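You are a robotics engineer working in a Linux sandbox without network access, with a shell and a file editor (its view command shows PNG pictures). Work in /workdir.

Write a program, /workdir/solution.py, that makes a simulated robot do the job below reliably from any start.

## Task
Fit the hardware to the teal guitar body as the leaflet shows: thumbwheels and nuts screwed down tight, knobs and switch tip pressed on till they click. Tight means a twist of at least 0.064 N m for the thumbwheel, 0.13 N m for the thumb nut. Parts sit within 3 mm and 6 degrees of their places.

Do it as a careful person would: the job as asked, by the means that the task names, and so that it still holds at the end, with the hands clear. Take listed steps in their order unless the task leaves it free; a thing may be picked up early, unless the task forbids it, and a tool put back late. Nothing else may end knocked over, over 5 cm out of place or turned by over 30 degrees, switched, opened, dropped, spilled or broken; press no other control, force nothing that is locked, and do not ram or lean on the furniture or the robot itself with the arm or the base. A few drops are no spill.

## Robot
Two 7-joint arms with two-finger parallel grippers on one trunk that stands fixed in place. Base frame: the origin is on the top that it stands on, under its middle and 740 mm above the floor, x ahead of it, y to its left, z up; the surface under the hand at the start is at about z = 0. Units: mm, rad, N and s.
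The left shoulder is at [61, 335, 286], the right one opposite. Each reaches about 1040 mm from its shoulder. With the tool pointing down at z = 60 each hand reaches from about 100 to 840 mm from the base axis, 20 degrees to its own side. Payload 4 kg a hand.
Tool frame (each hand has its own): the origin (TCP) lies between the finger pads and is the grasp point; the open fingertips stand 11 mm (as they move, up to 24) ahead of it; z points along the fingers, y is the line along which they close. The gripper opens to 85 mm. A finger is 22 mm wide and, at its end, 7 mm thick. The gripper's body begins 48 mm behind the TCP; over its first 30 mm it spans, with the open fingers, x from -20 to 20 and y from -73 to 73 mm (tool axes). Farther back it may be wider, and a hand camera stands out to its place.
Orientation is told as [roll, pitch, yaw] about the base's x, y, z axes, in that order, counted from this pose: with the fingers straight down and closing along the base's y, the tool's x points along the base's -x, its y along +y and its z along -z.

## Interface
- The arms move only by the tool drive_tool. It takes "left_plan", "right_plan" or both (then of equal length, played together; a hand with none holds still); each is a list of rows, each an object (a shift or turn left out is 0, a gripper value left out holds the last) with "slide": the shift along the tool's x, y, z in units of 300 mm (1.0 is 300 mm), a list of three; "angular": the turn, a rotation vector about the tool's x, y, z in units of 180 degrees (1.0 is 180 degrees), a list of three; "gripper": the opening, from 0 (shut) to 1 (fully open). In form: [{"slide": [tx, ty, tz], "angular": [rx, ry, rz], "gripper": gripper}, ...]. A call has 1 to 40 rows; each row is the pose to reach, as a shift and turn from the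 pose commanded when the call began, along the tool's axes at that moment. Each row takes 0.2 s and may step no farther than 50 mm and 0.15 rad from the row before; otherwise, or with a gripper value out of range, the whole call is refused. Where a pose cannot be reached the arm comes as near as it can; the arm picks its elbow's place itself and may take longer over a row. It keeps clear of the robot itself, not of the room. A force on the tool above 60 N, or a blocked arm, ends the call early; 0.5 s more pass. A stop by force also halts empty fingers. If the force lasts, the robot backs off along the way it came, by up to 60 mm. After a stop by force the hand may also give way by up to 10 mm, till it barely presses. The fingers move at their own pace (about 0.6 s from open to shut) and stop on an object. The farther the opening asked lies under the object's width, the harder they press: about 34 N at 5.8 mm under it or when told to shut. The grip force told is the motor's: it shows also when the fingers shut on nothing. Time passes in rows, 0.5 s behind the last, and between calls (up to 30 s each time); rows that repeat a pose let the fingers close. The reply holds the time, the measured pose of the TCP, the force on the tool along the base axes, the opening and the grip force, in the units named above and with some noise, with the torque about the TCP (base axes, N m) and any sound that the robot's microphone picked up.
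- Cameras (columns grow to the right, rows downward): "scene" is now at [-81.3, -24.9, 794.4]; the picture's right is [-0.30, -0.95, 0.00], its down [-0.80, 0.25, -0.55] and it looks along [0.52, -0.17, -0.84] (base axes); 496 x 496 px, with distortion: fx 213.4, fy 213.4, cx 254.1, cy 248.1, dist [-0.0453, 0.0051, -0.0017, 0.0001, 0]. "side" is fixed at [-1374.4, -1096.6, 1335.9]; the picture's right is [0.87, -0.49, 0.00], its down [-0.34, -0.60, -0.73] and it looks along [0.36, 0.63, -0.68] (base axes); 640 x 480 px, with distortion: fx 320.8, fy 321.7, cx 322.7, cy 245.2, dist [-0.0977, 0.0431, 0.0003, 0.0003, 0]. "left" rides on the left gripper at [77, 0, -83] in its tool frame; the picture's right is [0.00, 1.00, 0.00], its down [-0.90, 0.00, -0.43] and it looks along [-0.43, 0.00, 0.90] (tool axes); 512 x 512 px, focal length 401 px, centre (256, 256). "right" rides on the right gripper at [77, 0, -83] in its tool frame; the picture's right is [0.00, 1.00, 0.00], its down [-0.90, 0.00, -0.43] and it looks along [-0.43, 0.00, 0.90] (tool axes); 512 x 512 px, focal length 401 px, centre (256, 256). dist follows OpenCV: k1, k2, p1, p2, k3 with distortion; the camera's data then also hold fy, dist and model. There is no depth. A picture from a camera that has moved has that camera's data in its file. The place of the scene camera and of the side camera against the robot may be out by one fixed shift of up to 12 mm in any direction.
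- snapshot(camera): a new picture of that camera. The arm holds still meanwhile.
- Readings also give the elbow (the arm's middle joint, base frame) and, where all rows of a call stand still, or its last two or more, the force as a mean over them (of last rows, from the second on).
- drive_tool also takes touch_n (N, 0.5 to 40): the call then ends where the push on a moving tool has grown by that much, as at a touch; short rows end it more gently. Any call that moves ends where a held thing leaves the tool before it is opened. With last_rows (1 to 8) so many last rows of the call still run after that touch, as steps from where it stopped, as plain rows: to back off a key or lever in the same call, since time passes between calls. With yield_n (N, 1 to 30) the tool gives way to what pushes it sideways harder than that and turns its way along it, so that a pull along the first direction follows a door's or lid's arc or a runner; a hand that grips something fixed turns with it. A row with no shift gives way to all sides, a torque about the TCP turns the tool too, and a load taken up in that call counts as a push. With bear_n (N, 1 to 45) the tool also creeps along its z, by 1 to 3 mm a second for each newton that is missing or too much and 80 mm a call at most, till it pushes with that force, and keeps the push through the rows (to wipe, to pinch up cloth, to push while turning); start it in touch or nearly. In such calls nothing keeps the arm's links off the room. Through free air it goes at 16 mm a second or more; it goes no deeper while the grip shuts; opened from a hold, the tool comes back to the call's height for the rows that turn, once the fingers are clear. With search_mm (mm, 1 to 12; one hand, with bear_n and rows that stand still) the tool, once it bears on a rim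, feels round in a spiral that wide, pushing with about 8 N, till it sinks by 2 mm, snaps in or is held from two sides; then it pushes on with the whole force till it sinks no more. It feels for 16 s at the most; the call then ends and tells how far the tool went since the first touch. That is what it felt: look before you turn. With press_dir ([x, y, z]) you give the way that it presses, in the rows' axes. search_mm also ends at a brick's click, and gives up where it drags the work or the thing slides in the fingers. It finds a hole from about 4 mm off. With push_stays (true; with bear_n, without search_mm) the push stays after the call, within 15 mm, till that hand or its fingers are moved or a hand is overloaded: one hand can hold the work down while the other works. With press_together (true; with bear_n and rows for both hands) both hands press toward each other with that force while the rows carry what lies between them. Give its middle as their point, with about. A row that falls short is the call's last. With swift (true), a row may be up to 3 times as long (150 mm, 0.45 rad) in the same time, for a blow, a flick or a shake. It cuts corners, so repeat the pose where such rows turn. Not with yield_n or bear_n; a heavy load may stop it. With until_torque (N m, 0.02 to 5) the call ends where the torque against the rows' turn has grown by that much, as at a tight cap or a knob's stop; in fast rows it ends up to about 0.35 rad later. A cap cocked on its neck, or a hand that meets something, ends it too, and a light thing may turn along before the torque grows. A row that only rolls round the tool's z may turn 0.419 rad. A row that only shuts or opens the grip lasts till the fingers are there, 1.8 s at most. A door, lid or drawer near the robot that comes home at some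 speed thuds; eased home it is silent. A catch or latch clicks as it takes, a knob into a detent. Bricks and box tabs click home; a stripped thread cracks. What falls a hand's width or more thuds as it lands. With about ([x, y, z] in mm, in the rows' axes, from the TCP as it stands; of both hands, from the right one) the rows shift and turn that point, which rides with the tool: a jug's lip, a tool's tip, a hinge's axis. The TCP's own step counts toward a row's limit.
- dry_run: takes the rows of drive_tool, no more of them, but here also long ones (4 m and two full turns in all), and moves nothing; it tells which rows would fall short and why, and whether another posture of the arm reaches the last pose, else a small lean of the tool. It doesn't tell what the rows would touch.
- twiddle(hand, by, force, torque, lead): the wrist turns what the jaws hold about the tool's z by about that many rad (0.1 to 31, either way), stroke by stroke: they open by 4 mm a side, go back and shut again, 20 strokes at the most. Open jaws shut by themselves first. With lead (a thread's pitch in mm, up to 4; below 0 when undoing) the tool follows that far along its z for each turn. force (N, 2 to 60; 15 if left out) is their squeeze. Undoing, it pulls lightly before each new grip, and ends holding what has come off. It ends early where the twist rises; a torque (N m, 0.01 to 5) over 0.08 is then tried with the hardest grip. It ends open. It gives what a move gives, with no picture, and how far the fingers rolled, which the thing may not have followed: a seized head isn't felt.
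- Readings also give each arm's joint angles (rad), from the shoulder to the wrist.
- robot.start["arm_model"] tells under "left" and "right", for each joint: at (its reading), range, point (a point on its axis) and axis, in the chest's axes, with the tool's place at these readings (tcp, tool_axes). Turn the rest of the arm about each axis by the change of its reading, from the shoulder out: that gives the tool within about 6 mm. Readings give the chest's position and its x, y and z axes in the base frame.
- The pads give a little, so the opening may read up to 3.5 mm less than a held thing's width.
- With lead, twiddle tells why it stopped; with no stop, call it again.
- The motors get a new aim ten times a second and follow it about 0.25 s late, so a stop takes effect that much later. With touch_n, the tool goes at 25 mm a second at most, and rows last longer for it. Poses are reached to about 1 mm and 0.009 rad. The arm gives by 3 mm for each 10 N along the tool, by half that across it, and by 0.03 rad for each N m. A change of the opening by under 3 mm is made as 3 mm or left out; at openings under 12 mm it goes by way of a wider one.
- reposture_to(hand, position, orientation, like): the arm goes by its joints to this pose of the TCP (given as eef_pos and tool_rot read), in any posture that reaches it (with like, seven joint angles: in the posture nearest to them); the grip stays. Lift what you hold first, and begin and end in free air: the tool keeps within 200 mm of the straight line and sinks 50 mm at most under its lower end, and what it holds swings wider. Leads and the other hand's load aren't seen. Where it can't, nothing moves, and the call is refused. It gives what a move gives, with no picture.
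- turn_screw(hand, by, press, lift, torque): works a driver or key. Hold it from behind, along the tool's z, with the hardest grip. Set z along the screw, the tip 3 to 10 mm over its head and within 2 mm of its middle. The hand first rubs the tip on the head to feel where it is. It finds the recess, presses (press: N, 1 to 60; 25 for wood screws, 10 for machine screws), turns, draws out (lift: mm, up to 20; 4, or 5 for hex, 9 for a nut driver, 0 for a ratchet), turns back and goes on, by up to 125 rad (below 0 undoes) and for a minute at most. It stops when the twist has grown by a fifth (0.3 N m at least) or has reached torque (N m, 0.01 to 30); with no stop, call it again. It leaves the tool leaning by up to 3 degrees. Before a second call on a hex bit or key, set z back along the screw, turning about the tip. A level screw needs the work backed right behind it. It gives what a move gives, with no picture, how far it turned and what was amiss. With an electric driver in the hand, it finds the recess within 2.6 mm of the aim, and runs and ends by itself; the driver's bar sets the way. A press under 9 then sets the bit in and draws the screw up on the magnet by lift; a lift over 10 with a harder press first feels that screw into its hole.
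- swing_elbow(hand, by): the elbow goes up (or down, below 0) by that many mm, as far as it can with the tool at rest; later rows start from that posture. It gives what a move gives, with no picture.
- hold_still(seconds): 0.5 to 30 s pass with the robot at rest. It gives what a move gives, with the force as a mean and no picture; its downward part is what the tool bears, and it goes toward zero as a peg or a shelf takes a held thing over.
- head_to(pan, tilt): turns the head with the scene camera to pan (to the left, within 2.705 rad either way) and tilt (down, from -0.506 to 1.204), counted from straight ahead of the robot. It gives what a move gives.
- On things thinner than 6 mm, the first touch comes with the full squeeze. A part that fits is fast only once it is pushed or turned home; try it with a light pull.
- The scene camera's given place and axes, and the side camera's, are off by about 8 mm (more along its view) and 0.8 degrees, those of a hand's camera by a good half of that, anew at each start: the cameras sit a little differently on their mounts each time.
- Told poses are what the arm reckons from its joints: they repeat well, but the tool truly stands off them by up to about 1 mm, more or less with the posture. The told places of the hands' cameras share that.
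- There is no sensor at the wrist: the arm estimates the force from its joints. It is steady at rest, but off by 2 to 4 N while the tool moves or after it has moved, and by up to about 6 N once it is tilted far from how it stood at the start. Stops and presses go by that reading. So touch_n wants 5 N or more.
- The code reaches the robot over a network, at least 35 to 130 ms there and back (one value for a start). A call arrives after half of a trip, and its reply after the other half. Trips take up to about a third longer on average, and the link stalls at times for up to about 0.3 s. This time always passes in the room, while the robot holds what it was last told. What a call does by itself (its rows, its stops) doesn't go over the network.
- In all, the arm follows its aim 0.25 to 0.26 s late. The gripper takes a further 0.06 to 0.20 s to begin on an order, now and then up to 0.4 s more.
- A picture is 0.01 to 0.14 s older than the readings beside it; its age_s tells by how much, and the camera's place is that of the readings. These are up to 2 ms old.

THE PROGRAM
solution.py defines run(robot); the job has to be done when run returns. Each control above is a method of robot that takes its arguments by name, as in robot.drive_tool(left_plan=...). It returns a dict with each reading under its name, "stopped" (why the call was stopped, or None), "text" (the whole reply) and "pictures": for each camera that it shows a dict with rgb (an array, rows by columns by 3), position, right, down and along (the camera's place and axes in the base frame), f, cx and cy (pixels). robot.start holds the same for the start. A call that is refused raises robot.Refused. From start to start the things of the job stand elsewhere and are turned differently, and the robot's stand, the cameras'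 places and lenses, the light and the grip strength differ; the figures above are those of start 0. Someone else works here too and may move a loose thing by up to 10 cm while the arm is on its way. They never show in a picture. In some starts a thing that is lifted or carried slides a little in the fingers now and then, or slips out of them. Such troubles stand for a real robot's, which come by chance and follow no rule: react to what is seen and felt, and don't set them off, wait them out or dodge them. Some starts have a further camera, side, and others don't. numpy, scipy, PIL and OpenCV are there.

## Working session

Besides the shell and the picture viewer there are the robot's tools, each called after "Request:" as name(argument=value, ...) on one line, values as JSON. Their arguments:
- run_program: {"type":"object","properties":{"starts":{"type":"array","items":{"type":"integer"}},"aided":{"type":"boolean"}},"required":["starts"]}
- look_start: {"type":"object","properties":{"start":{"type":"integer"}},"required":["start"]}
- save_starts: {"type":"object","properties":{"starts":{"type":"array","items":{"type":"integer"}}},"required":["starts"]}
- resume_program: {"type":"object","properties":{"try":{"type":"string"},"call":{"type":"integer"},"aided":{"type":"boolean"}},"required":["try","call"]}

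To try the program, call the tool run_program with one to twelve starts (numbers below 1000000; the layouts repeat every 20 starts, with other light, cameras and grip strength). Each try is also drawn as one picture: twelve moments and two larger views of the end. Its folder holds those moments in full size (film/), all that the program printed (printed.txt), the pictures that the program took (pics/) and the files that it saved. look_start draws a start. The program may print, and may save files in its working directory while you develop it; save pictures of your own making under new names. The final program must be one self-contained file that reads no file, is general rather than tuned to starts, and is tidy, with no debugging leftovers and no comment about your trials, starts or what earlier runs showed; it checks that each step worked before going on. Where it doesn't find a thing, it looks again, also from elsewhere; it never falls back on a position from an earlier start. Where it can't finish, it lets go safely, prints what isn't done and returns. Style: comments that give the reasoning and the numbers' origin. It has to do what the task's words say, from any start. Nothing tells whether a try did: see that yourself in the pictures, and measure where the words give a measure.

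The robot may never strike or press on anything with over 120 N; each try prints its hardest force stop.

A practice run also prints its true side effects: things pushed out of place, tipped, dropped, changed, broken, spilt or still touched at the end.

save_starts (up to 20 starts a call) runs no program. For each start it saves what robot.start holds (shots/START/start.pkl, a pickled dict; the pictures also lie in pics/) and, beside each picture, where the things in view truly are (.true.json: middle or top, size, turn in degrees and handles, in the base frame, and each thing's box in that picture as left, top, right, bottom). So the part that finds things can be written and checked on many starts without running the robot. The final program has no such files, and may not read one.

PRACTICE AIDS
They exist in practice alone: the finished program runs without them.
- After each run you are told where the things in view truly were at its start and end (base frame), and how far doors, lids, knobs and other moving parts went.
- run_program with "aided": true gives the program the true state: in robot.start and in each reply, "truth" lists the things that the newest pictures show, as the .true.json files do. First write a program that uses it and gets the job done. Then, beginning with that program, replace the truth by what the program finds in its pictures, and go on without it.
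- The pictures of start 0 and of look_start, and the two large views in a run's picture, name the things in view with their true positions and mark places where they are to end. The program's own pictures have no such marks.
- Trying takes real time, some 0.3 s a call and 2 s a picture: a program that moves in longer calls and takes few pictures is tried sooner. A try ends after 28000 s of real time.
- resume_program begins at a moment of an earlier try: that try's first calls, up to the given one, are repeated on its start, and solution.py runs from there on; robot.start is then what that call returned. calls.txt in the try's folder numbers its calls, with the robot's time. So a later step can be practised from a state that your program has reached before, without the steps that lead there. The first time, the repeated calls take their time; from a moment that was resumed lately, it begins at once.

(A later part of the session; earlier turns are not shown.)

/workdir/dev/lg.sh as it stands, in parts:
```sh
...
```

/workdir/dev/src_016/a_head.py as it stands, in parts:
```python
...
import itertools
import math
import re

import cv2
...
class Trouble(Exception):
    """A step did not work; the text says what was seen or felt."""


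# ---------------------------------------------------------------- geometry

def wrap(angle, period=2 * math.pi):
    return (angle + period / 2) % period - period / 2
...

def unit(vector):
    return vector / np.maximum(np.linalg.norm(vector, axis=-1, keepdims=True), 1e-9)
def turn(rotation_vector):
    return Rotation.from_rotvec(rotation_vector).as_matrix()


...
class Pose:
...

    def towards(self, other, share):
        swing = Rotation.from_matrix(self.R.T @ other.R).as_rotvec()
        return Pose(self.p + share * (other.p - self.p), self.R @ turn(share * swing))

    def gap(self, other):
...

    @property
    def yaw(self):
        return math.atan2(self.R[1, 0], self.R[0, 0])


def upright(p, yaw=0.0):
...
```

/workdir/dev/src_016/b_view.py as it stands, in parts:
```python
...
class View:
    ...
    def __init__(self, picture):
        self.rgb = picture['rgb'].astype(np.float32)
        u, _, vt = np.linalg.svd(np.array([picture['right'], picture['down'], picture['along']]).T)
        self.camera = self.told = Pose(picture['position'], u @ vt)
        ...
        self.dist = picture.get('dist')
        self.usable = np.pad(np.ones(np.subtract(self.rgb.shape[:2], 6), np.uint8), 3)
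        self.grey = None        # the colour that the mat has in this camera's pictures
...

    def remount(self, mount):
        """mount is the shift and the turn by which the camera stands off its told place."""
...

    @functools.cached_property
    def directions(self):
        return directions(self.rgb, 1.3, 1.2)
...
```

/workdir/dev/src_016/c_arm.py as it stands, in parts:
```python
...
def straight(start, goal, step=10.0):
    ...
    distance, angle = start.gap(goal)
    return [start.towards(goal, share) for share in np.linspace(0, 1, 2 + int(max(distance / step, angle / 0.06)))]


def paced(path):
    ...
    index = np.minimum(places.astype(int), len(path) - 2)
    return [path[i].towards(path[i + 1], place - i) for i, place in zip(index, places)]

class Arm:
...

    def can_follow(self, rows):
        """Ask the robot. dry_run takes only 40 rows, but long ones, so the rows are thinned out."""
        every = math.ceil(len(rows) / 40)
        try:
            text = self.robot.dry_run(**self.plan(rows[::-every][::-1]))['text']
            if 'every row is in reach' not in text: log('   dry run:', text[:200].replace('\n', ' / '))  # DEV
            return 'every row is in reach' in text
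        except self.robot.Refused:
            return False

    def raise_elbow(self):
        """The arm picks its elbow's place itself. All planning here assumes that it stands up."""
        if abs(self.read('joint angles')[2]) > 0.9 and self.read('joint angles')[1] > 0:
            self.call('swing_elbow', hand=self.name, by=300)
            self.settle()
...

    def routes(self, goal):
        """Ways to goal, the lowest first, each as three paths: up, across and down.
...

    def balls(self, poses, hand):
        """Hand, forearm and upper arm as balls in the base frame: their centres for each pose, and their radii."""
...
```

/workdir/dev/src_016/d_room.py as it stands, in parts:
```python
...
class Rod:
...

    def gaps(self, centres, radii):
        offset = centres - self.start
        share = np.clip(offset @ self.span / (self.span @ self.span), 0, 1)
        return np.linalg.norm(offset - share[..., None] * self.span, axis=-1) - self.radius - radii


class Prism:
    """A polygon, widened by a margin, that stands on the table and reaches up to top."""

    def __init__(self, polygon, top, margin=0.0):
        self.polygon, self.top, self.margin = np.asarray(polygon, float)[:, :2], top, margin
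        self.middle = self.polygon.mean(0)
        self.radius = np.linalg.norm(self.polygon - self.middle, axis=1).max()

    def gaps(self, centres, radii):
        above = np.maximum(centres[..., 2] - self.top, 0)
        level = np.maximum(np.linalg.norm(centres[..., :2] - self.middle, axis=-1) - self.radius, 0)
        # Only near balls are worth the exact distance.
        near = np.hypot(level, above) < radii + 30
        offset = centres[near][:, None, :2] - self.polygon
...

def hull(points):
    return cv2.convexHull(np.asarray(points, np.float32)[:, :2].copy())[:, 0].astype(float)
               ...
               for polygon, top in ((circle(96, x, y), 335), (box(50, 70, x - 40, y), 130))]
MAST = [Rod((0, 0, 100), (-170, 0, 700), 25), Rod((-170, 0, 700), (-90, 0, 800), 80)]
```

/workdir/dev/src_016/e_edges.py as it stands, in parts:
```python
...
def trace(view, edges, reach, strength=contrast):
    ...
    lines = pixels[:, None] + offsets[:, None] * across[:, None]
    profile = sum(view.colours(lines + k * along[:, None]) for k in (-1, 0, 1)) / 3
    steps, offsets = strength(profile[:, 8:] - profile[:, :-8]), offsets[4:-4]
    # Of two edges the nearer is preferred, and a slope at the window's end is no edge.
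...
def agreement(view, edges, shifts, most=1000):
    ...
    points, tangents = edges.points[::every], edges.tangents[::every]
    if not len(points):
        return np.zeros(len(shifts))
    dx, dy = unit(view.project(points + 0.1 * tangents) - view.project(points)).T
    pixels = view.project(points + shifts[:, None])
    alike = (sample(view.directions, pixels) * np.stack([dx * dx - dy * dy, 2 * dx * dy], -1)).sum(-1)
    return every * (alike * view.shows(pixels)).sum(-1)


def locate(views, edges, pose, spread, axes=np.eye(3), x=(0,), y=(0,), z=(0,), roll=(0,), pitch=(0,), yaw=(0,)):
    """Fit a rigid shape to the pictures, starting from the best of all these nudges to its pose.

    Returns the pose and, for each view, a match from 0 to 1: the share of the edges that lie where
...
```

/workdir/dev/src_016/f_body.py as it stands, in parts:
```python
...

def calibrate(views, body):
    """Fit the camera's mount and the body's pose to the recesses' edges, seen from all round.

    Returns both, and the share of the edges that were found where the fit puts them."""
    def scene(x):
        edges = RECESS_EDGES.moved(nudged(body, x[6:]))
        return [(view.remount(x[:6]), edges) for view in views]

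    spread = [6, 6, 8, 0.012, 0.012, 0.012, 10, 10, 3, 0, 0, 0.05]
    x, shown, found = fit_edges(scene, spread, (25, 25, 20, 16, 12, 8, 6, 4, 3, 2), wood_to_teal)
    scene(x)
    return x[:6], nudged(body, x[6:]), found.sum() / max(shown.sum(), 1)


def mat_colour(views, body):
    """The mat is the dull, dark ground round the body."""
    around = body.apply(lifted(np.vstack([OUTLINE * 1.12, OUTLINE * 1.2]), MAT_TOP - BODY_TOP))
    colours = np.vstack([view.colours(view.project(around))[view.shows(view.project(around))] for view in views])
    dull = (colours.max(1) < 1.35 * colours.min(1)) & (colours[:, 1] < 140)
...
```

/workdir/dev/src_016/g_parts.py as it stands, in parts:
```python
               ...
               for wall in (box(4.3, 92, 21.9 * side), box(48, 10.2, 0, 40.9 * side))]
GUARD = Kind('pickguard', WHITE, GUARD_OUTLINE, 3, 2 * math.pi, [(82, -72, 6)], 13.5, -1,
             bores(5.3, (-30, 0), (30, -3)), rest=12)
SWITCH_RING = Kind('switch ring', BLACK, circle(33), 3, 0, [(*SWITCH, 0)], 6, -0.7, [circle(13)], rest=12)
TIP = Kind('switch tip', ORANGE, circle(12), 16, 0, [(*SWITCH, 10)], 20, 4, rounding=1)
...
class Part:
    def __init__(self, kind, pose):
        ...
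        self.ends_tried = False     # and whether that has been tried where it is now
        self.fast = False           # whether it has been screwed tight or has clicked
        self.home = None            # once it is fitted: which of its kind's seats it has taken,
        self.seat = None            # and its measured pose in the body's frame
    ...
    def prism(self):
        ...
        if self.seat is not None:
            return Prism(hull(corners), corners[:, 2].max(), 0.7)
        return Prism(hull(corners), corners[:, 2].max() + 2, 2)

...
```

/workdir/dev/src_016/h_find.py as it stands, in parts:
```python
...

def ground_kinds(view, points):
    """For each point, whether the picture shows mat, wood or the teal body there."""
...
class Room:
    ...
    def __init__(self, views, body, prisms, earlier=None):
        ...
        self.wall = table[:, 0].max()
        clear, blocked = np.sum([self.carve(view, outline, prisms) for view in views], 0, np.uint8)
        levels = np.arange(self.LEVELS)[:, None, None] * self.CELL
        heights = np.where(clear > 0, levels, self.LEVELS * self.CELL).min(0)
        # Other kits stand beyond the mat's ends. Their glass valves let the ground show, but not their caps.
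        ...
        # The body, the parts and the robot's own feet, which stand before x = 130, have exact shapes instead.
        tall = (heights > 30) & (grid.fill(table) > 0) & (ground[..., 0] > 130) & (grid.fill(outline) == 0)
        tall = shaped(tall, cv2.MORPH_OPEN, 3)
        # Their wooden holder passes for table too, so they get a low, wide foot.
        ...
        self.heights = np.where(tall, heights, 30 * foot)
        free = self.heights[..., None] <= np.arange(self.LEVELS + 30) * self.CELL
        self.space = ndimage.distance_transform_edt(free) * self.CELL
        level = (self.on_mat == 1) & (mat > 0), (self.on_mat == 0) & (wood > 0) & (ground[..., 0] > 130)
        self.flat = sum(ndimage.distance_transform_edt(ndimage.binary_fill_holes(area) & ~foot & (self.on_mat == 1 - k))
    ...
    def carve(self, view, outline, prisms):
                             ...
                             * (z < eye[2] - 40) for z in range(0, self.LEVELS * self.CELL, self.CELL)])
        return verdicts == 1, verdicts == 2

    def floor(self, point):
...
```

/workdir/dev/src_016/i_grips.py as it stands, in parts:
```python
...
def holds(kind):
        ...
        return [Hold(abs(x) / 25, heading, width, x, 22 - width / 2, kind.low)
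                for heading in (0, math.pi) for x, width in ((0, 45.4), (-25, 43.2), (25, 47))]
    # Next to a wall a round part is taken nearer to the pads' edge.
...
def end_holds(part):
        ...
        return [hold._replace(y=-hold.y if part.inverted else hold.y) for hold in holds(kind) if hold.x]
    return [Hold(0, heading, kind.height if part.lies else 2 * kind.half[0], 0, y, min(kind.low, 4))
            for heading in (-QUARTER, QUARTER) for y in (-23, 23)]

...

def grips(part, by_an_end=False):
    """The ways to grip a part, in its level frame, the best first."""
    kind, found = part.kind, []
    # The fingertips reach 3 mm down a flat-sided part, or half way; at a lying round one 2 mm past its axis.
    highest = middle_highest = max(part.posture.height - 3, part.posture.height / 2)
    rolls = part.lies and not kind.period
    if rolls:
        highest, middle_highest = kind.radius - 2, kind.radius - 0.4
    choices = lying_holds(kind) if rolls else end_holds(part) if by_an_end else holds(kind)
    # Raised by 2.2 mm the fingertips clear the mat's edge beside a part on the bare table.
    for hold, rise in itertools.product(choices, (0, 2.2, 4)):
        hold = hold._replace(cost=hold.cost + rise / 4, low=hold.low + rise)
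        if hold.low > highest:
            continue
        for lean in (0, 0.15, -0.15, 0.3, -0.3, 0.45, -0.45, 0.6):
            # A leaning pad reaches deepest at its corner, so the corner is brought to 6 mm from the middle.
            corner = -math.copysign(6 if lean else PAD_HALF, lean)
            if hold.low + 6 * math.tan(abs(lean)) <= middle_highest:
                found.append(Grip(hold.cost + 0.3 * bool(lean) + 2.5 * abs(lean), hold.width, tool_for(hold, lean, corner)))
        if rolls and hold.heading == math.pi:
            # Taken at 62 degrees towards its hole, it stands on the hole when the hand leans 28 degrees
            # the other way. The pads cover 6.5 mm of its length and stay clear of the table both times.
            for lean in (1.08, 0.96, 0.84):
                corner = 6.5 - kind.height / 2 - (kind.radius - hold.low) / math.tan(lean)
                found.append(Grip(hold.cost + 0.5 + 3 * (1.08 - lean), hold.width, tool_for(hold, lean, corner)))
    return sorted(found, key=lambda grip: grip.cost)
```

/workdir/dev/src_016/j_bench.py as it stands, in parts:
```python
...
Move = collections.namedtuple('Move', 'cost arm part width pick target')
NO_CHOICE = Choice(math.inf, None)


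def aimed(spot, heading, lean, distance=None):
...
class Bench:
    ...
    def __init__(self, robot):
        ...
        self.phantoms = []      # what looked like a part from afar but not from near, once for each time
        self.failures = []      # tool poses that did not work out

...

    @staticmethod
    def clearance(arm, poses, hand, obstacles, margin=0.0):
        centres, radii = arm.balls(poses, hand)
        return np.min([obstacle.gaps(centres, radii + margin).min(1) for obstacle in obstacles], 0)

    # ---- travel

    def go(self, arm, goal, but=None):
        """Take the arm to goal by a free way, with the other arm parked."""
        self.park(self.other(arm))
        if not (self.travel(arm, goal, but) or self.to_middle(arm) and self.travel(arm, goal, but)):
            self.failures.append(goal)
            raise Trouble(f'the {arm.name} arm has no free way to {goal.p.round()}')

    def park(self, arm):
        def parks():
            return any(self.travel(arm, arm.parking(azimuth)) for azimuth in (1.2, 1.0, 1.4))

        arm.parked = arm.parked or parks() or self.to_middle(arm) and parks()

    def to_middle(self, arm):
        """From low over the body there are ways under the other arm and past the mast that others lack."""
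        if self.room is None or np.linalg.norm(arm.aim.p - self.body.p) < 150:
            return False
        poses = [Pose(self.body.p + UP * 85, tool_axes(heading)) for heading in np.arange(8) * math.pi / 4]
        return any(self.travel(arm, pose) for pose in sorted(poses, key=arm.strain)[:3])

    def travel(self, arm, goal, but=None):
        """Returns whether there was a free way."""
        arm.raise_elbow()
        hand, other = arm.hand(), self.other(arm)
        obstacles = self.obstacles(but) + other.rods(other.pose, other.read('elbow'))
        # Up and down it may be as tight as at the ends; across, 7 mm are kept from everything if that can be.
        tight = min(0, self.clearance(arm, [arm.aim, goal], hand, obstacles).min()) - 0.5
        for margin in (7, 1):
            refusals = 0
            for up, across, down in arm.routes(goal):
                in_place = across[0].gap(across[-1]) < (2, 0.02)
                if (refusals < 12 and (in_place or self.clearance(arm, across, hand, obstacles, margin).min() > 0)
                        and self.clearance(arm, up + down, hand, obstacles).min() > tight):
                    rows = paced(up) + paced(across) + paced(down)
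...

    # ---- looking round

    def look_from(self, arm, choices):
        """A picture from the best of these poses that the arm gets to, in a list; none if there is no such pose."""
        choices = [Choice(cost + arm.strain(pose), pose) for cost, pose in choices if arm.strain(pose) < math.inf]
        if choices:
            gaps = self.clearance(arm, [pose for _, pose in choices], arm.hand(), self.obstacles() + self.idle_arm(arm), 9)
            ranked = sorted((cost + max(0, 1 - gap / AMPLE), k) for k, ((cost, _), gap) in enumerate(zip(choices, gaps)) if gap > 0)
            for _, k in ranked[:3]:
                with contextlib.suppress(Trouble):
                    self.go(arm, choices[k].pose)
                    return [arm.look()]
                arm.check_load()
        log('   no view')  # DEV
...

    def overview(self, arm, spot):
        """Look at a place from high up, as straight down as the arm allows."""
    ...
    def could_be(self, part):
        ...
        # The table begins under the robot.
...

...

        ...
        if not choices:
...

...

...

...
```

```bash
cd /workdir; W=330 dev/lg.sh 016_start20 | grep -B3 -A2 "on its way" | cut -c1-330 | head -30; grep -h "dry run" runs/016_*/log.txt | grep -o "(row [0-9]*: [^;]*" | sed 's/(row [0-9]*: //' | sort | uniq -c
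```

```text
 2791 #227 drive_tool {} -> stopped in row 5 (left hand): the force on the tool passed its limit at 68 N (the readings are from after the stop); the commanded pose is now the measured one | stops so far: 1, the hardest at 68 N / stopped in row 5 (left hand): the force on the tool passed its limit at 68 N (the readings are from a
 2792 #227 hold_still {'seconds': 0.5} -> None | stops so far: 1, the hardest at 68 N
 2793 #227 hold_still {'seconds': 0.5} -> None | stops so far: 1, the hardest at 68 N
 2793 #227 TROUBLE the left arm was stopped on its way: stopped in row 5 (left hand): the force on the tool passed its limit at 68 N (the readings are from after the stop); the commanded pose is now the measured one
 2794 #227 hold_still {'seconds': 0.5} -> None | stops so far: 1, the hardest at 68 N
 2796 #227 drive_tool {} -> None | stops so far: 1, the hardest at 68 N
--
 2806 #228 drive_tool {} -> stopped in row 5 (left hand): the force on the tool passed its limit at 66 N (the readings are from after the stop); the commanded pose is now the measured one | stops so far: 2, the hardest at 68 N / stopped in row 5 (left hand): the force on the tool passed its limit at 66 N (the readings are from a
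 2807 #228 hold_still {'seconds': 0.5} -> None | stops so far: 2, the hardest at 68 N
 2808 #228 hold_still {'seconds': 0.5} -> None | stops so far: 2, the hardest at 68 N
 2808 #228 TROUBLE the left arm was stopped on its way: stopped in row 5 (left hand): the force on the tool passed its limit at 66 N (the readings are from after the stop); the commanded pose is now the measured one
 2810 #228 hold_still {'seconds': 0.5} -> None | stops so far: 2, the hardest at 68 N
 2811 #228 hold_still {'seconds': 0.5} -> None | stops so far: 2, the hardest at 68 N
--
 2823 #229 drive_tool {} -> stopped in row 5 (left hand): the force on the tool passed its limit at 71 N (the readings are from after the stop); the commanded pose is now the measured one | stops so far: 3, the hardest at 71 N / stopped in row 5 (left hand): the force on the tool passed its limit at 71 N (the readings are from a
 2824 #229 hold_still {'seconds': 0.5} -> None | stops so far: 3, the hardest at 71 N
 2825 #229 hold_still {'seconds': 0.5} -> None | stops so far: 3, the hardest at 71 N
 2825 #229 TROUBLE the left arm was stopped on its way: stopped in row 5 (left hand): the force on the tool passed its limit at 71 N (the readings are from after the stop); the commanded pose is now the measured one
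 2826 #229 hold_still {'seconds': 0.5} -> None | stops so far: 3, the hardest at 71 N
 2828 #229 drive_tool {} -> None | stops so far: 3, the hardest at 71 N
--
 2840 #230 drive_tool {} -> stopped in row 5 (left hand): the force on the tool passed its limit at 72 N (the readings are from after the stop); the commanded pose is now the measured one | stops so far: 4, the hardest at 72 N / stopped in row 5 (left hand): the force on the tool passed its limit at 72 N (the readings are from a
 2841 #230 hold_still {'seconds': 0.5} -> None | stops so far: 4, the hardest at 72 N
 2842 #230 hold_still {'seconds': 0.5} -> None | stops so far: 4, the hardest at 72 N
 2842 #230 TROUBLE the left arm was stopped on its way: stopped in row 5 (left hand): the force on the tool passed its limit at 72 N (the readings are from after the stop); the commanded pose is now the measured one
 2843 #230 hold_still {'seconds': 0.5} -> None | stops so far: 4, the hardest at 72 N
 2845 #230 drive_tool {} -> None | stops so far: 4, the hardest at 72 N
--
 2855 #231 drive_tool {} -> stopped in row 4 (left hand): the force on the tool passed its limit at 70 N (the readings are from after the stop); the commanded pose is now the measured one | stops so far: 5, the hardest at 72 N / stopped in row 4 (left hand): the force on the tool passed its limit at 70 N (the readings are from a
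 2856 #231 hold_still {'seconds': 0.5} -> None | stops so far: 5, the hardest at 72 N
    143 joint 4 at its end (1 is at the shoulder)
      1 joint 4, 6 at its end (1 is at the shoulder)
    617 the arm would meet the other arm
     90 the arm would meet the robot's body
```

```bash
cd /workdir; W=150 dev/lg.sh 016_start20 | awk '$1>2600 && $1<2795' | tail -14; python dev/t_v.py 016_start20 225 226 227 228
```

```text
 2624 #206 seek pickguard [(0.3, 730.0, -691.0, 2.0), (0.3, 686.0, -655.0, 15.0), (0.29, 688.0, -658.0, 1.0)]
 2645 #210 seek pickguard [(0.3, 714.0, -691.0, -0.0), (0.29, 714.0, -683.0, -0.0), (0.29, 714.0, -683.0, -1.0)]
 2679 #214 seek pickguard [(0.3, 714.0, -691.0, -2.0), (0.29, 714.0, -683.0, -2.0), (0.29, 714.0, -683.0, -2.0)]
 2709 #218 seek pickguard [(0.3, 714.0, -691.0, -3.0), (0.3, 690.0, -657.0, -1.0), (0.3, 690.0, -657.0, -1.0)]
 2744 #222 seek pickguard [(0.48, 614.0, 673.0, 2.0), (0.36, 62.0, 303.0, 2.0), (0.35, 671.0, 551.0, 14.0)]
 2770 #226 seek pickguard [(0.46, 614.0, 673.0, 2.0), (0.35, 671.0, 551.0, 14.0), (0.35, 687.0, 530.0, 3.0)]
 2770 #226 found pickguard [613.88 673.19 1.5 ] 0.49 inverted 0.46
 2770 #226 --- pickguard [82. -72. 6.]
 2770 #226 move pickguard left cost 3.5 w 47 lean 0.0 from [613.88 673.19 1.5 ] to [613.88 673.19 3. ]
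 2791 #227 drive_tool {} -> stopped in row 5 (left hand): the force on the tool passed its limit at 68 N (the readings are from after the stop); the c
 2792 #227 hold_still {'seconds': 0.5} -> None | stops so far: 1, the hardest at 68 N
 2793 #227 hold_still {'seconds': 0.5} -> None | stops so far: 1, the hardest at 68 N
 2793 #227 TROUBLE the left arm was stopped on its way: stopped in row 5 (left hand): the force on the tool passed its limit at 68 N (the readings are
 2794 #227 hold_still {'seconds': 0.5} -> None | stops so far: 1, the hardest at 68 N
```

View /workdir/dev/v/m.png

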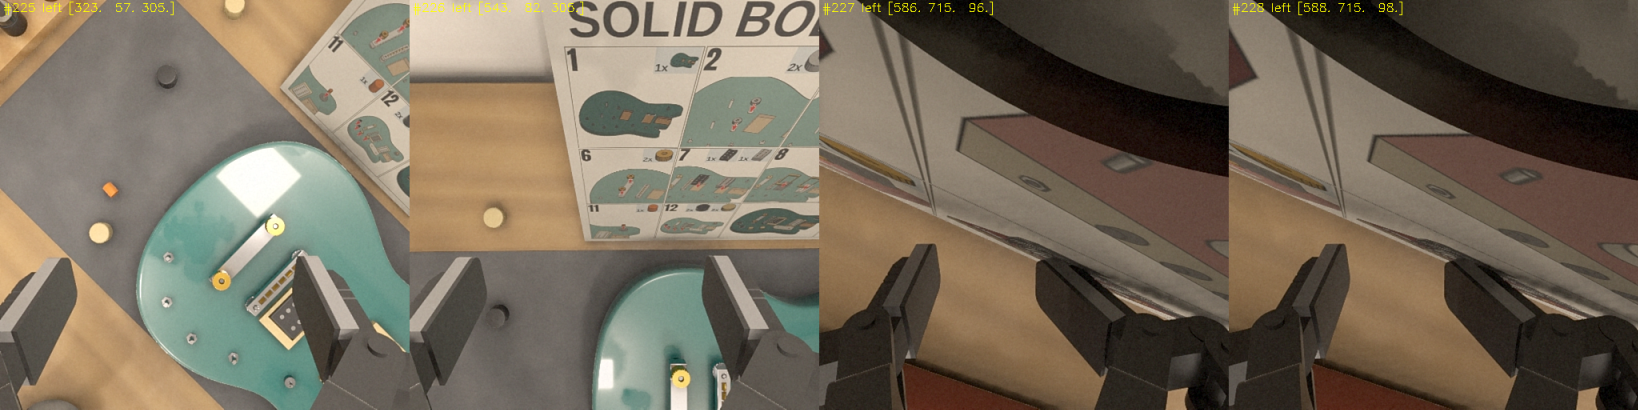

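```bash
cd /workdir; cat > /tmp/e1.py <<'EOF'
import sys; sys.path.insert(0,'/workdir/dev')
from ed import *
# --- head
sub('src/a_head.py','''    return Rotation.from_rotvec(rotation_vector).as_matrix()
''','''    return cv2.Rodrigues(np.array(rotation_vector, float))[0]
''')
sub('src/a_head.py','''    """A step did not work; the text says what was seen or felt."""
''','''    """A step did not work; the text says what was seen or felt."""


class OutOfReach(Trouble):
    """The robot says that an arm cannot take a pose at all."""
''')
sub('src/a_head.py','''    def towards(self, other, share):
        swing = Rotation.from_matrix(self.R.T @ other.R).as_rotvec()
        return Pose(self.p + share * (other.p - self.p), self.R @ turn(share * swing))
''','''    def towards(self, other, shares):
        """The poses at these shares of the straight way to another."""
        swing = Rotation.from_matrix(self.R.T @ other.R).as_rotvec()
        return [Pose(self.p + share * (other.p - self.p), self.R @ turn(share * swing)) for share in shares]
''')
sub('src/a_head.py','''def unit(vector):''','''def first(candidates):
    """The first that is not None or empty."""
    return next(filter(None, candidates), None)


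def unit(vector):''')
# --- view
sub('src/b_view.py','''        self.rgb = picture['rgb'].astype(np.float32)
''','''        self.picture = np.array(picture['rgb'], np.uint8)
''')
sub('src/b_view.py','np.subtract(self.rgb.shape[:2], 6)','np.subtract(self.picture.shape[:2], 6)')
sub('src/b_view.py','''    def remount(self, mount):''','''    @property
    def rgb(self):
        return self.picture.astype(np.float32)

    def remount(self, mount):''')
sub('src/b_view.py','''    @functools.cached_property
    def directions(self):''','''    @functools.lru_cache(maxsize=8)
    def directions(self):''')
sub('src/e_edges.py','sample(view.directions, pixels)','sample(view.directions(), pixels)')
sub('src/e_edges.py','''    if not len(points):
        return np.zeros(len(shifts))
    dx, dy = unit(view.project(points + 0.1 * tangents) - view.project(points)).T
    pixels = view.project(points + shifts[:, None])
    alike = (sample(view.directions(), pixels) * np.stack([dx * dx - dy * dy, 2 * dx * dy], -1)).sum(-1)
    return every * (alike * view.shows(pixels)).sum(-1)
''','''    pixels = view.project(points + shifts[:, None])
    shown = view.shows(pixels)
    if not shown.any():
        return np.zeros(len(shifts))
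    dx, dy = unit(view.project(points + 0.1 * tangents) - view.project(points)).T
    alike = (sample(view.directions(), pixels) * np.stack([dx * dx - dy * dy, 2 * dx * dy], -1)).sum(-1)
    return every * (alike * shown).sum(-1)
''')
sub('src/e_edges.py','''    profile = sum(view.colours(lines + k * along[:, None]) for k in (-1, 0, 1)) / 3
''','''    profile = view.colours(np.array([lines + k * along[:, None] for k in (-1, 0, 1)])).mean(0)
''')
# --- arm
sub('src/c_arm.py','''    return [start.towards(goal, share) for share in np.linspace(0, 1, 2 + int(max(distance / step, angle / 0.06)))]
''','''    return start.towards(goal, np.linspace(0, 1, 2 + int(max(distance / step, angle / 0.06))))
''')
sub('src/c_arm.py','[path[i].towards(path[i + 1], place - i) for','[path[i].towards(path[i + 1], [place - i])[0] for')
between('src/c_arm.py','    def can_follow(self, rows):','    def raise_elbow','''    def can_follow(self, rows):
        """Ask the robot. dry_run takes only 40 rows, but long ones, so the rows are thinned out."""
        rows = rows[::-math.ceil(len(rows) / 40)][::-1]
        try:
            text = self.robot.dry_run(**self.plan(rows))['text']
        except self.robot.Refused:
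            return False
        if 'every row is in reach' not in text: log('   dry run:', len(rows), re.sub(r'(, \\d+)+(, \\d+)', r' ..\\2', text)[:170].replace('\\n', ' / '))  # DEV
        if f' {len(rows)} (row' in text and 'no clear posture' in text:
            raise OutOfReach(f'the {self.name} arm does not reach {rows[-1].p.round()}')
        return 'every row is in reach' in text

''')
between('src/c_arm.py','    def routes(self, goal):','    def balls(self','''    def raised(self, pose, height):
        """The pose lifted straight up towards this height, as far as the arm goes with ease."""
        while pose.p[2] < height - 0.1:
            higher = pose.shifted(UP * min(20, height - pose.p[2]))
            if self.strain(higher) > max(self.strain(pose) + 0.5, 1.5):
                break
            pose = higher
        return pose

    def crossings(self, leave, arrive, height):
        """Paths at this height from one pose to another: the straight one, and swings round the shoulder.

        A swing rolls the way that the last joint allows, not the shortest way, and keeps the upper arm
        leaning out, since upright it is singular and may flip over. Its different radii give a choice
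        of ways past the mast."""
        def aloft(polar, radius):
            rise = height + WRIST_TO_TCP * math.cos(math.hypot(*polar[3:5])) - self.shoulder[2]
            least = max(radius_for(0.22, rise), math.sqrt(max(265 ** 2 - rise ** 2, 0.0)))
            most = math.sqrt(max(722 ** 2 - rise ** 2, 0.0))
            return np.r_[min(max(radius, least), most), polar[1], height, polar[3:]]

        start, end = self.polar(leave), self.polar(arrive)
        if np.allclose(leave.p[:2], self.aim.p[:2]):
            last_joint = -self.side * self.read('joint angles')[6]
            start[5] = last_joint + wrap(start[5] - last_joint)
        across = straight(leave, arrive)
        worst = max(self.strain(leave), self.strain(arrive)) + 0.5
        if abs(end[5] - start[5]) + abs(end[1] - start[1]) < 3 and max(map(self.strain, across)) < worst:
            yield across
        fine = [15, 0.03, 15, 0.08, 0.08, 0.1]      # steps of about 15 mm in each of the polar values
        for radii in [(start[0], end[0])] + [(radius, radius) for radius in (end[0], start[0], 450, 350, 550)]:
            corners = [aloft(start, start[0]), aloft(start, radii[0]), aloft(end, radii[1]), aloft(end, end[0])]
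            swing = [self.from_polar(polar) for a, b in zip(corners, corners[1:])
                     for polar in np.linspace(a, b, 2 + int(np.abs((b - a) / fine).max()))]
            yield straight(leave, swing[0]) + swing + straight(swing[-1], arrive)

''')
# --- obstacles
between('src/d_room.py','''    def gaps(self, centres, radii):
        above =''','def hull(','''    def gaps(self, centres, radii):
        above = np.maximum(centres[..., 2] - self.top, 0)
        level = np.sqrt((centres[..., 0] - self.middle[0]) ** 2 + (centres[..., 1] - self.middle[1]) ** 2) - self.radius
        # Only near balls are worth the exact distance.
        near = np.maximum(level, above) < radii + 30
        if near.any():
            offset = centres[near][:, None, :2] - self.polygon
            edges = np.roll(self.polygon, -1, 0) - self.polygon
            share = np.clip((offset * edges).sum(-1) / (edges * edges).sum(-1), 0, 1)
            crossed = (offset[..., 1] < 0) != (offset[..., 1] < edges[:, 1])
            crossed &= (offset[..., 0] * edges[:, 1] < offset[..., 1] * edges[:, 0]) == (edges[:, 1] > 0)
            outside = crossed.sum(1) % 2 == 0
            level[near] = np.linalg.norm(offset - share[..., None] * edges, axis=-1).min(1) * outside
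        gaps = np.sqrt(np.maximum(level - self.margin, 0) ** 2 + above ** 2) - radii
        # Heights are known well, so whatever passes over the top is as good as clear.
        return np.where(above > radii, np.maximum(gaps, AMPLE), gaps)


''')
sub('src/d_room.py','''MAST = [''','''COLUMNS = [Rod(shoulder * [1, 1, 0], shoulder, 48) for shoulder in SHOULDERS.values()]
MAST = [''')
# --- calibration
between('src/f_body.py','def calibrate(views, body):','def mat_colour','''def calibrate(views, body):
    """Fit the camera's mount and the body's pose to the recesses' edges, seen from all round.

    Returns both, and the share of the edges that were found where the fit puts them."""
    def scene(values):
        edges = RECESS_EDGES.moved(nudged(body, (x + values)[6:]))
        return [(view.remount((x + values)[:6]), edges) for view in views]

    x, body = np.zeros(12), Pose([*body.p[:2], BODY_TOP], body.R)
    # While the search is wide the height is held, or the fit may sink to the recesses' floors.
    for play, reaches in ((0, (25, 25, 20, 16, 12, 8, 6, 4)), (1, (3, 2, 2))):
        spread = [6, 6, 8, 0.012, 0.012, 0.012, 10, 10, play, 0, 0, 0.05]
        step, shown, found = fit_edges(scene, spread, reaches, wood_to_teal)
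        x = x + step
    return x[:6], nudged(body, x[6:]), found.sum() / max(shown.sum(), 1)


''')
# --- room
sub('src/h_find.py','''        clear, blocked = np.sum([self.carve(view, outline, prisms) for view in views], 0, np.uint8)
''','''        clear, blocked = sum(self.carve(view, outline, prisms) for view in views)
''')
sub('src/h_find.py','''        return verdicts == 1, verdicts == 2
''','''        return np.array([verdicts == 1, verdicts == 2], np.uint8)
''')
sub('src/h_find.py','''        levels = np.arange(self.LEVELS)[:, None, None] * self.CELL
''','''        levels = np.arange(self.LEVELS, dtype=np.int16)[:, None, None] * self.CELL
''')
sub('src/h_find.py','''        tall = (heights > 30) & (grid.fill(table) > 0) & (ground[..., 0] > 130) & (grid.fill(outline) == 0)
''','''        tall = (heights > 30) & ((grid.fill(table) > 0) | (abs(along) > BENCH_HALF))
        tall &= (ground[..., 0] > 130) & (grid.fill(outline) == 0)
''')
sub('src/h_find.py','''        free = self.heights[..., None] <= np.arange(self.LEVELS + 30) * self.CELL
        self.space = ndimage.distance_transform_edt(free) * self.CELL
''','''        # The distance to the nearest filled cell, up to 16 cells: first within each level, then across them.
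        space = np.dstack([np.minimum(ndimage.distance_transform_edt(self.heights <= z), 16).astype(np.float32)
                           for z in np.arange(self.LEVELS + 17) * self.CELL])
        self.space = np.sqrt(ndimage.grey_erosion(space ** 2, structure=-span(16)[None, None] ** 2)) * self.CELL
''')
sub('src/h_find.py','''def ground_kinds(view, points):''','''BENCH_HALF = 640.0      # parts are laid out up to 520 mm along from the body, and may be moved by 100 mm


def ground_kinds(view, points):''')
EOF
python /tmp/e1.py; grep -n "first, second" src/*.py; grep -n "\.towards(" src/*.py dev/tail.py dev/rv.py; cat dev/t_cal.py | head -30
```

```text
src/h_find.py:185:        first, second = sorted([*scores.values(), 0], reverse=True)[:2]
src/c_arm.py:51:    return start.towards(goal, np.linspace(0, 1, 2 + int(max(distance / step, angle / 0.06))))
src/c_arm.py:64:    return [path[i].towards(path[i + 1], [place - i])[0] for i, place in zip(index, places)]
import sys,time;sys.path.insert(0,'/workdir/dev')
from ds import *
globals().update(src())
np.set_printoptions(suppress=True,linewidth=200,precision=2)
out={}
for L in range(20):
    d=dataset(L); b0=upright(*d['body'])
    for a in ('left','right'):
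        t=time.time()
        V=[View(x['pic'],None,finger_mask(85)) for x in d['data'] if x['arm']==a and x['tag']=='calib']
        if len(V)<2: print(L,a,len(V)); continue
        S=[respot_body(v,b0,40) for v in V[:3]]
        sc,b1=max(S,key=lambda s:s[0])
        m,b,sh=calibrate(V,b1); out[L,a]=(m,b.p,b.yaw)
        m2,b2,_=calibrate(V[::2],b1)
        print(L,a,len(V),'%.2f'%sc,(b1.p-b.p)[:2],m[:3],np.degrees(m[3:]),b.p,'%.2f'%np.degrees(b.yaw),'%.2f'%sh,'half',(m2-m)[:3],b2.p-b.p,'%.1fs'%(time.time()-t))
pickle.dump(out,open('dev/cal.pkl','wb'))
```

```bash
cd /workdir; cat > /tmp/e2.py <<'EOF'
import sys; sys.path.insert(0,'/workdir/dev')
from ed import *
sub('src/h_find.py','''        first, second = sorted([*scores.values(), 0], reverse=True)[:2]
        found.append((0.75 * first + 0.25 * max(second, first / 2), Part''','''        best, second = sorted([*scores.values(), 0], reverse=True)[:2]
        found.append((0.75 * best + 0.25 * max(second, best / 2), Part''')
B='src/j_bench.py'
sub(B,'''        self.failures = []      # tool poses that did not work out''','''        self.failures = []      # (arm, tool pose) for each that did not work out''')
between(B,'    @staticmethod\n    def clearance(','    # ---- looking round','''    @staticmethod
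    def clearance(arm, poses, hand, obstacles, margin=0.0, rises=(0,)):
        """For each pose, the least gap to the obstacles at any of these rises above it."""
        centres, radii = arm.balls(poses, hand)
        centres = centres + np.reshape(rises, (-1, 1, 1, 1)) * UP
        return np.min([obstacle.gaps(centres, radii + margin).min((0, 2)) for obstacle in obstacles], 0)

    def bad_luck(self, arm, pose):
        """What has failed once is tried in another way if there is one."""
        return sum(1.5 for failed, failure in self.failures
                   if failed is arm and math.dist(failure.p[:2], pose.p[:2]) < 15 and failure.gap(pose)[1] < 0.35)

    def ranked(self, arm, choices, hand, obstacles, margin=0.0, rises=(0,)):
        """The choices of pose that are in reach and free, with the cost of their strain and lack of room added."""
        choices = [Choice(cost + max(arm.strain(pose), arm.strain(pose.shifted(min(rises[-1], 50) * UP))), pose)
                   for cost, pose in choices]
        choices = [choice for choice in choices if choice.cost < math.inf]
        if not choices:
            return []
        gaps, own_gaps = (self.clearance(arm, [pose for _, pose in choices], hand, group, margin, rises)
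                          for group in (obstacles, self.idle_arm(arm) + COLUMNS + MAST))
        # The robot keeps up to 26 mm more from itself than these balls and rods do.
        crowding = 2 * np.maximum(0, 1 - gaps / AMPLE) ** 2 + 4 * np.maximum(0, 1 - own_gaps / 30) ** 2
        return sorted((Choice(cost + more + self.bad_luck(arm, pose), pose) for (cost, pose), more, gap
                       in zip(choices, crowding, np.minimum(gaps, own_gaps)) if gap > 0), key=cost_of)

    # ---- travel

    def go(self, arm, goal, but=None):
        """Take the arm to goal by a free way, with the other arm parked."""
        self.park(self.other(arm))
        self.travel(arm, goal, but)

    def park(self, arm):
        for azimuth in (1.2, 1.0, 1.4):
            if not arm.parked:
                with contextlib.suppress(Trouble):
                    self.travel(arm, arm.parking(azimuth))
                    arm.parked = True

    def travel(self, arm, goal, but=None):
        arm.raise_elbow()
        other = self.other(arm)
        with self.attempt(arm, goal):
            rows = self.way(arm, goal, other.rods(other.pose, other.read('elbow')) + self.obstacles(but))
            if rows is None:
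                raise Trouble(f'the {arm.name} arm has no free way to {goal.p.round()}')
            arm.parked = False
            stopped = arm.drive(rows[1:])
            if stopped:
                raise Trouble(f'the {arm.name} arm was stopped on its way: {stopped}')

    @contextlib.contextmanager
    def attempt(self, arm, pose):
        """Trouble in this block counts against the pose, unless it is that a part has slipped."""
        try:
            yield
        except Trouble:
            self.failures += [(arm, pose)] * (not arm.lost_load)
            raise

    def way(self, arm, goal, obstacles):
        """Rows from the arm's aim to goal that are free and that the robot accepts, or None.

        Close to the robot the way up may be barred, so there are stops to go by: a step forward from
        either end, and low over the body, from where ways lead under the other arm and past the mast."""
        hand, begun = arm.hand(), [[arm.aim]]

        def onward(rows, stop):
            legs = itertools.islice(self.legs(arm, rows[-1], stop, hand, obstacles), 6)
            return first(rows + leg for leg in legs if arm.can_follow(rows + leg))

        def before(pose):
            return [pose.shifted(120 * turn_z(angle)[:, 0]) for angle in (0, -0.8, 0.8)]

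        rows = onward(begun[0], goal)
        if rows or self.room is None:
            return rows
        middles = [Pose(self.body.p + UP * 85, tool_axes(heading)) for heading in np.arange(8) * math.pi / 4]
        for stops in (before(arm.aim), middles, before(goal)):
            starts = begun[::-1]
            for _, stop in self.ranked(arm, [Choice(0, stop) for stop in stops], hand, obstacles, 7)[:2]:
                with contextlib.suppress(OutOfReach):
                    there = first(onward(start, stop) for start in starts)
                    rows = there and onward(there, goal)
                    log('   by way of', stop.p, bool(there), bool(rows))  # DEV
                    if rows:
                        return rows
                    begun[len(starts):] = [there] if there else begun[len(starts):]
        return None

    @staticmethod
    def legs(arm, start, goal, hand, obstacles):
        """Rows that go up, across and down: the lowest first, but last those that pass nearer than 7 mm."""
        def gaps(poses, margin):
            centres, radii = arm.balls(poses, hand)
            return (obstacle.gaps(centres, radii + margin).min() for obstacle in obstacles)

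        # To each thing the way may come as near as its ends are.
        least = {margin: np.minimum(0, np.subtract(list(gaps([start, goal], margin)), 0.5)) for margin in (0, 3)}
        least[7] = np.zeros(len(obstacles))

        def free(poses, margin):
            return all(gap > limit for gap, limit in zip(gaps(poses, margin), least[margin]))

        top, narrow = max(start.p[2], goal.p[2]), []
        for height in [top] + [z for z in (top + 35, 130, 210, 310, 380) if z > top + 20]:
            leave, arrive = arm.raised(start, height), arm.raised(goal, height)
            up, down = straight(start, leave), straight(arrive, goal)
            if not free(up + down, 0):
                continue
            distance, angle = leave.gap(arrive)
            for across in arm.crossings(leave, arrive, height):
                if distance < 2 and angle < 0.02 and len(across) == 2 or free(across, 7):
                    yield paced(up) + paced(across) + paced(down)
                else:
                    narrow.append((up, across, down))
        yield from (paced(up) + paced(across) + paced(down) for up, across, down in narrow if free(across, 3))

''')
between(B,'    def look_from(self','    def overview(self','''    def look_from(self, arm, choices):
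        """A picture from the best of these poses that the arm gets to, in a list; none if there is no such pose."""
        for _, pose in self.ranked(arm, choices, arm.hand(), self.obstacles(), 9)[:3]:
            with contextlib.suppress(Trouble):
                self.go(arm, pose)
                return [arm.look()]
            arm.check_load()
        log('   no view')  # DEV
        return []

''')
sub(B,'''NO_CHOICE = Choice(math.inf, None)
''','''NO_CHOICE = Choice(math.inf, None)
cost_of = operator.attrgetter('cost')
''')
sub('src/a_head.py','import math\n','import math\nimport operator\n')
sub(B,'''        on_table = -30 < middle[0] < self.room.wall
''','''        on_table = -30 < middle[0] < self.room.wall and abs(self.body.local(middle)[0]) < BENCH_HALF
''')
sub(B,'''        score = np.median(match * [paint_fits(view, posture, frame) for view in views])
''','''        # It may be hidden or in the glare in some of the pictures.
        score = np.quantile(match * [paint_fits(view, posture, frame) for view in views], 0.6)
''')
sub(B,'''            score *= 1 - max(0, before - 0.3)    # mere grain agrees by up to 0.3
''','''            # Mere grain agrees by up to 0.3. Something is left of the score, as the survey may have missed it.
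            score *= 1 - np.clip(before - 0.3, 0, 0.45)
''')
between(B,'    def easiest(self','    @staticmethod\n    def releases','''    def easiest(self, arm, poses, hand, obstacles):
        """Of these tool poses, the one that is best reached straight from above."""
        choices = [Choice(0, pose) for pose in poses]
        return first(self.ranked(arm, choices, hand, obstacles, rises=(0, 15, 40, 75))) or NO_CHOICE

    def handiest(self, poses, hand, obstacles):
        """The arm that gets best to one of these poses, and that pose. Changing arms takes time."""
        choices = {arm: self.easiest(arm, poses, hand, obstacles) for arm in self.arms}
        arm = min(choices, key=lambda arm: choices[arm].cost + 0.3 * arm.parked)
        if choices[arm].pose is None:
            raise Trouble(f'neither hand gets to {poses[0].p.round()}')
        return arm, choices[arm].pose

''')
sub(B,'for drop in (0, 2.2, 4, 5.6, 6.8):','for drop in (0, 2.2, 3.4, 5.4, 7.3):')
sub(B,'''                best = min(best, Choice(cost + 0.15 * drop, pose), key=lambda choice: choice.cost)''','''                best = min(best, Choice(cost + 0.15 * drop, pose), key=cost_of)''')
sub(B,'''                cost = grip.cost + 0.3 * arm.parked
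                if (cost < best.cost and self.releases(part.kind, nominal[k], target)
                        and cost + picking(k, arm).cost < best.cost):''','''                cost = grip.cost + 0.3 * arm.parked
                # A hand that leans by more than 0.6 rad is good enough for the table only.
                fit = target.p[2] < BODY_TOP / 2 or grip.tool.R[2, 2] < -0.8 or part.needs_both_hands
                if (fit and cost < best.cost and self.releases(part.kind, nominal[k], target)
                        and cost + picking(k, arm).cost < best.cost):''')
between(B,'    def free_spots(self','    def next_move','''    def free_spots(self, part, near):
        """Level, roomy places on the table for this part, the handiest first and 60 mm apart."""
        room, radius = self.room, part.kind.radius
        points = room.grid.at(0)[::2, ::2][room.flat[::2, ::2] > radius + 8]
        gaps = [thing.gaps(points, radius + 20) for thing in self.things(part) + ROBOT_FEET + [room]]
        # To take it up again a hand needs room higher up too, and is at ease 300 to 540 mm from its shoulder.
        gaps = np.min(gaps + [room.gaps(points + 110 * UP, 65)], 0)
        reach = np.min([abs(np.linalg.norm((points - arm.shoulder)[:, :2], axis=1) - 420) for arm in self.arms], 0)
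        costs = np.linalg.norm((points - near)[:, :2], axis=1) - 6 * np.minimum(gaps, 30) + 3 * np.maximum(reach, 120)
        spots = []
        for k in np.argsort(costs):
            if gaps[k] > 0 and len(spots) < 30 and all(math.dist(points[k], spot) > 60 for spot in spots):
                spots.append(points[k] + UP * room.floor(points[k]))
        return spots

''')
sub(B,'''            for move in self.moves(part, [upright(spot, yaw) for spot in spots for yaw in yaws]):
''','''            for move in itertools.islice(self.moves(part, [upright(spot, yaw) for spot in spots for yaw in yaws]), 16):
''')
# grips
G='src/i_grips.py'
sub(G,'((0, 45.4), (-25, 43.2), (25, 47))','((0, 45.4), (-30, 42.8), (25, 47))')
sub(G,'''min(kind.low, 4))
            for heading''','''min(kind.low, 4))
            for heading''')
between(G,'def grips(part',None,'''def grips(part, by_an_end=False):
    """The ways to grip a part, in its level frame, the best first."""
    kind, found = part.kind, []
    rolls = part.lies and not kind.period
    # The fingertips reach 3 mm down a flat-sided part, or half way; at a lying round one 2 mm past its axis.
    highest = kind.radius - 2 if rolls else max(part.posture.height - 3, part.posture.height / 2)
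    choices = lying_holds(kind) if rolls else end_holds(part) if by_an_end else holds(kind)
    # Raised by 2.2 mm the fingertips clear the mat's edge beside a part on the bare table.
    # They reach past a thin part's underside only while it lies on its rest.
    rises = (0, 1.3, 1.1 - kind.low) if kind.rest else (0, 2.2, 4)
    for hold, rise in itertools.product(choices, rises):
        hold = hold._replace(cost=hold.cost + rise / 4, low=hold.low + rise)
        if hold.low > highest:
            continue
        for lean in (0, 0.15, -0.15, 0.3, -0.3, 0.45, -0.45, 0.6, 0.75, 0.9):
            # A leaning pad reaches deepest at its corner. That is brought near the middle, where the pad's
            # edge is then at most 1.8 mm higher.
            corner = -math.copysign(min(6, 1.8 / math.tan(abs(lean))) if lean else PAD_HALF, lean)
            found.append(Grip(hold.cost + 0.3 * bool(lean) + 2.5 * abs(lean), hold.width, tool_for(hold, lean, corner)))
        if rolls and hold.heading == math.pi:
            # Taken at 62 degrees towards its hole, it stands on the hole when the hand leans 28 degrees
            # the other way. The pads cover 6.5 mm of its length and stay clear of the table both times.
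            for lean in (1.08, 0.96, 0.84):
                corner = 6.5 - kind.height / 2 - (kind.radius - hold.low) / math.tan(lean)
                found.append(Grip(hold.cost + 0.5 + 3 * (1.08 - lean), hold.width, tool_for(hold, lean, corner)))
    return sorted(found, key=lambda grip: grip.cost)
''')
P='src/g_parts.py'
sub(P,"[(82, -72, 6)], 13.5, -1,","[(82, -72, 6)], 13.5, -3.5,")
sub(P,"[(*SWITCH, 0)], 6, -0.7,","[(*SWITCH, 0)], 6, -2,")
sub(P,'''            return Prism(hull(corners), corners[:, 2].max(), 0.7)
''','''            return Prism(hull(corners), self.pose.p[2] - self.seat.p[2] + self.home.p[2] + self.kind.height, 0.7)
''')
sub(P,'''        self.fast = False           # whether it has been screwed tight or has clicked
''','''        self.tries = 0              # how often it has been screwed or pressed since it was put down
        self.fast = False           # whether it has been screwed tight or has clicked
''')
EOF
python /tmp/e2.py
```

```text
(no output)
```

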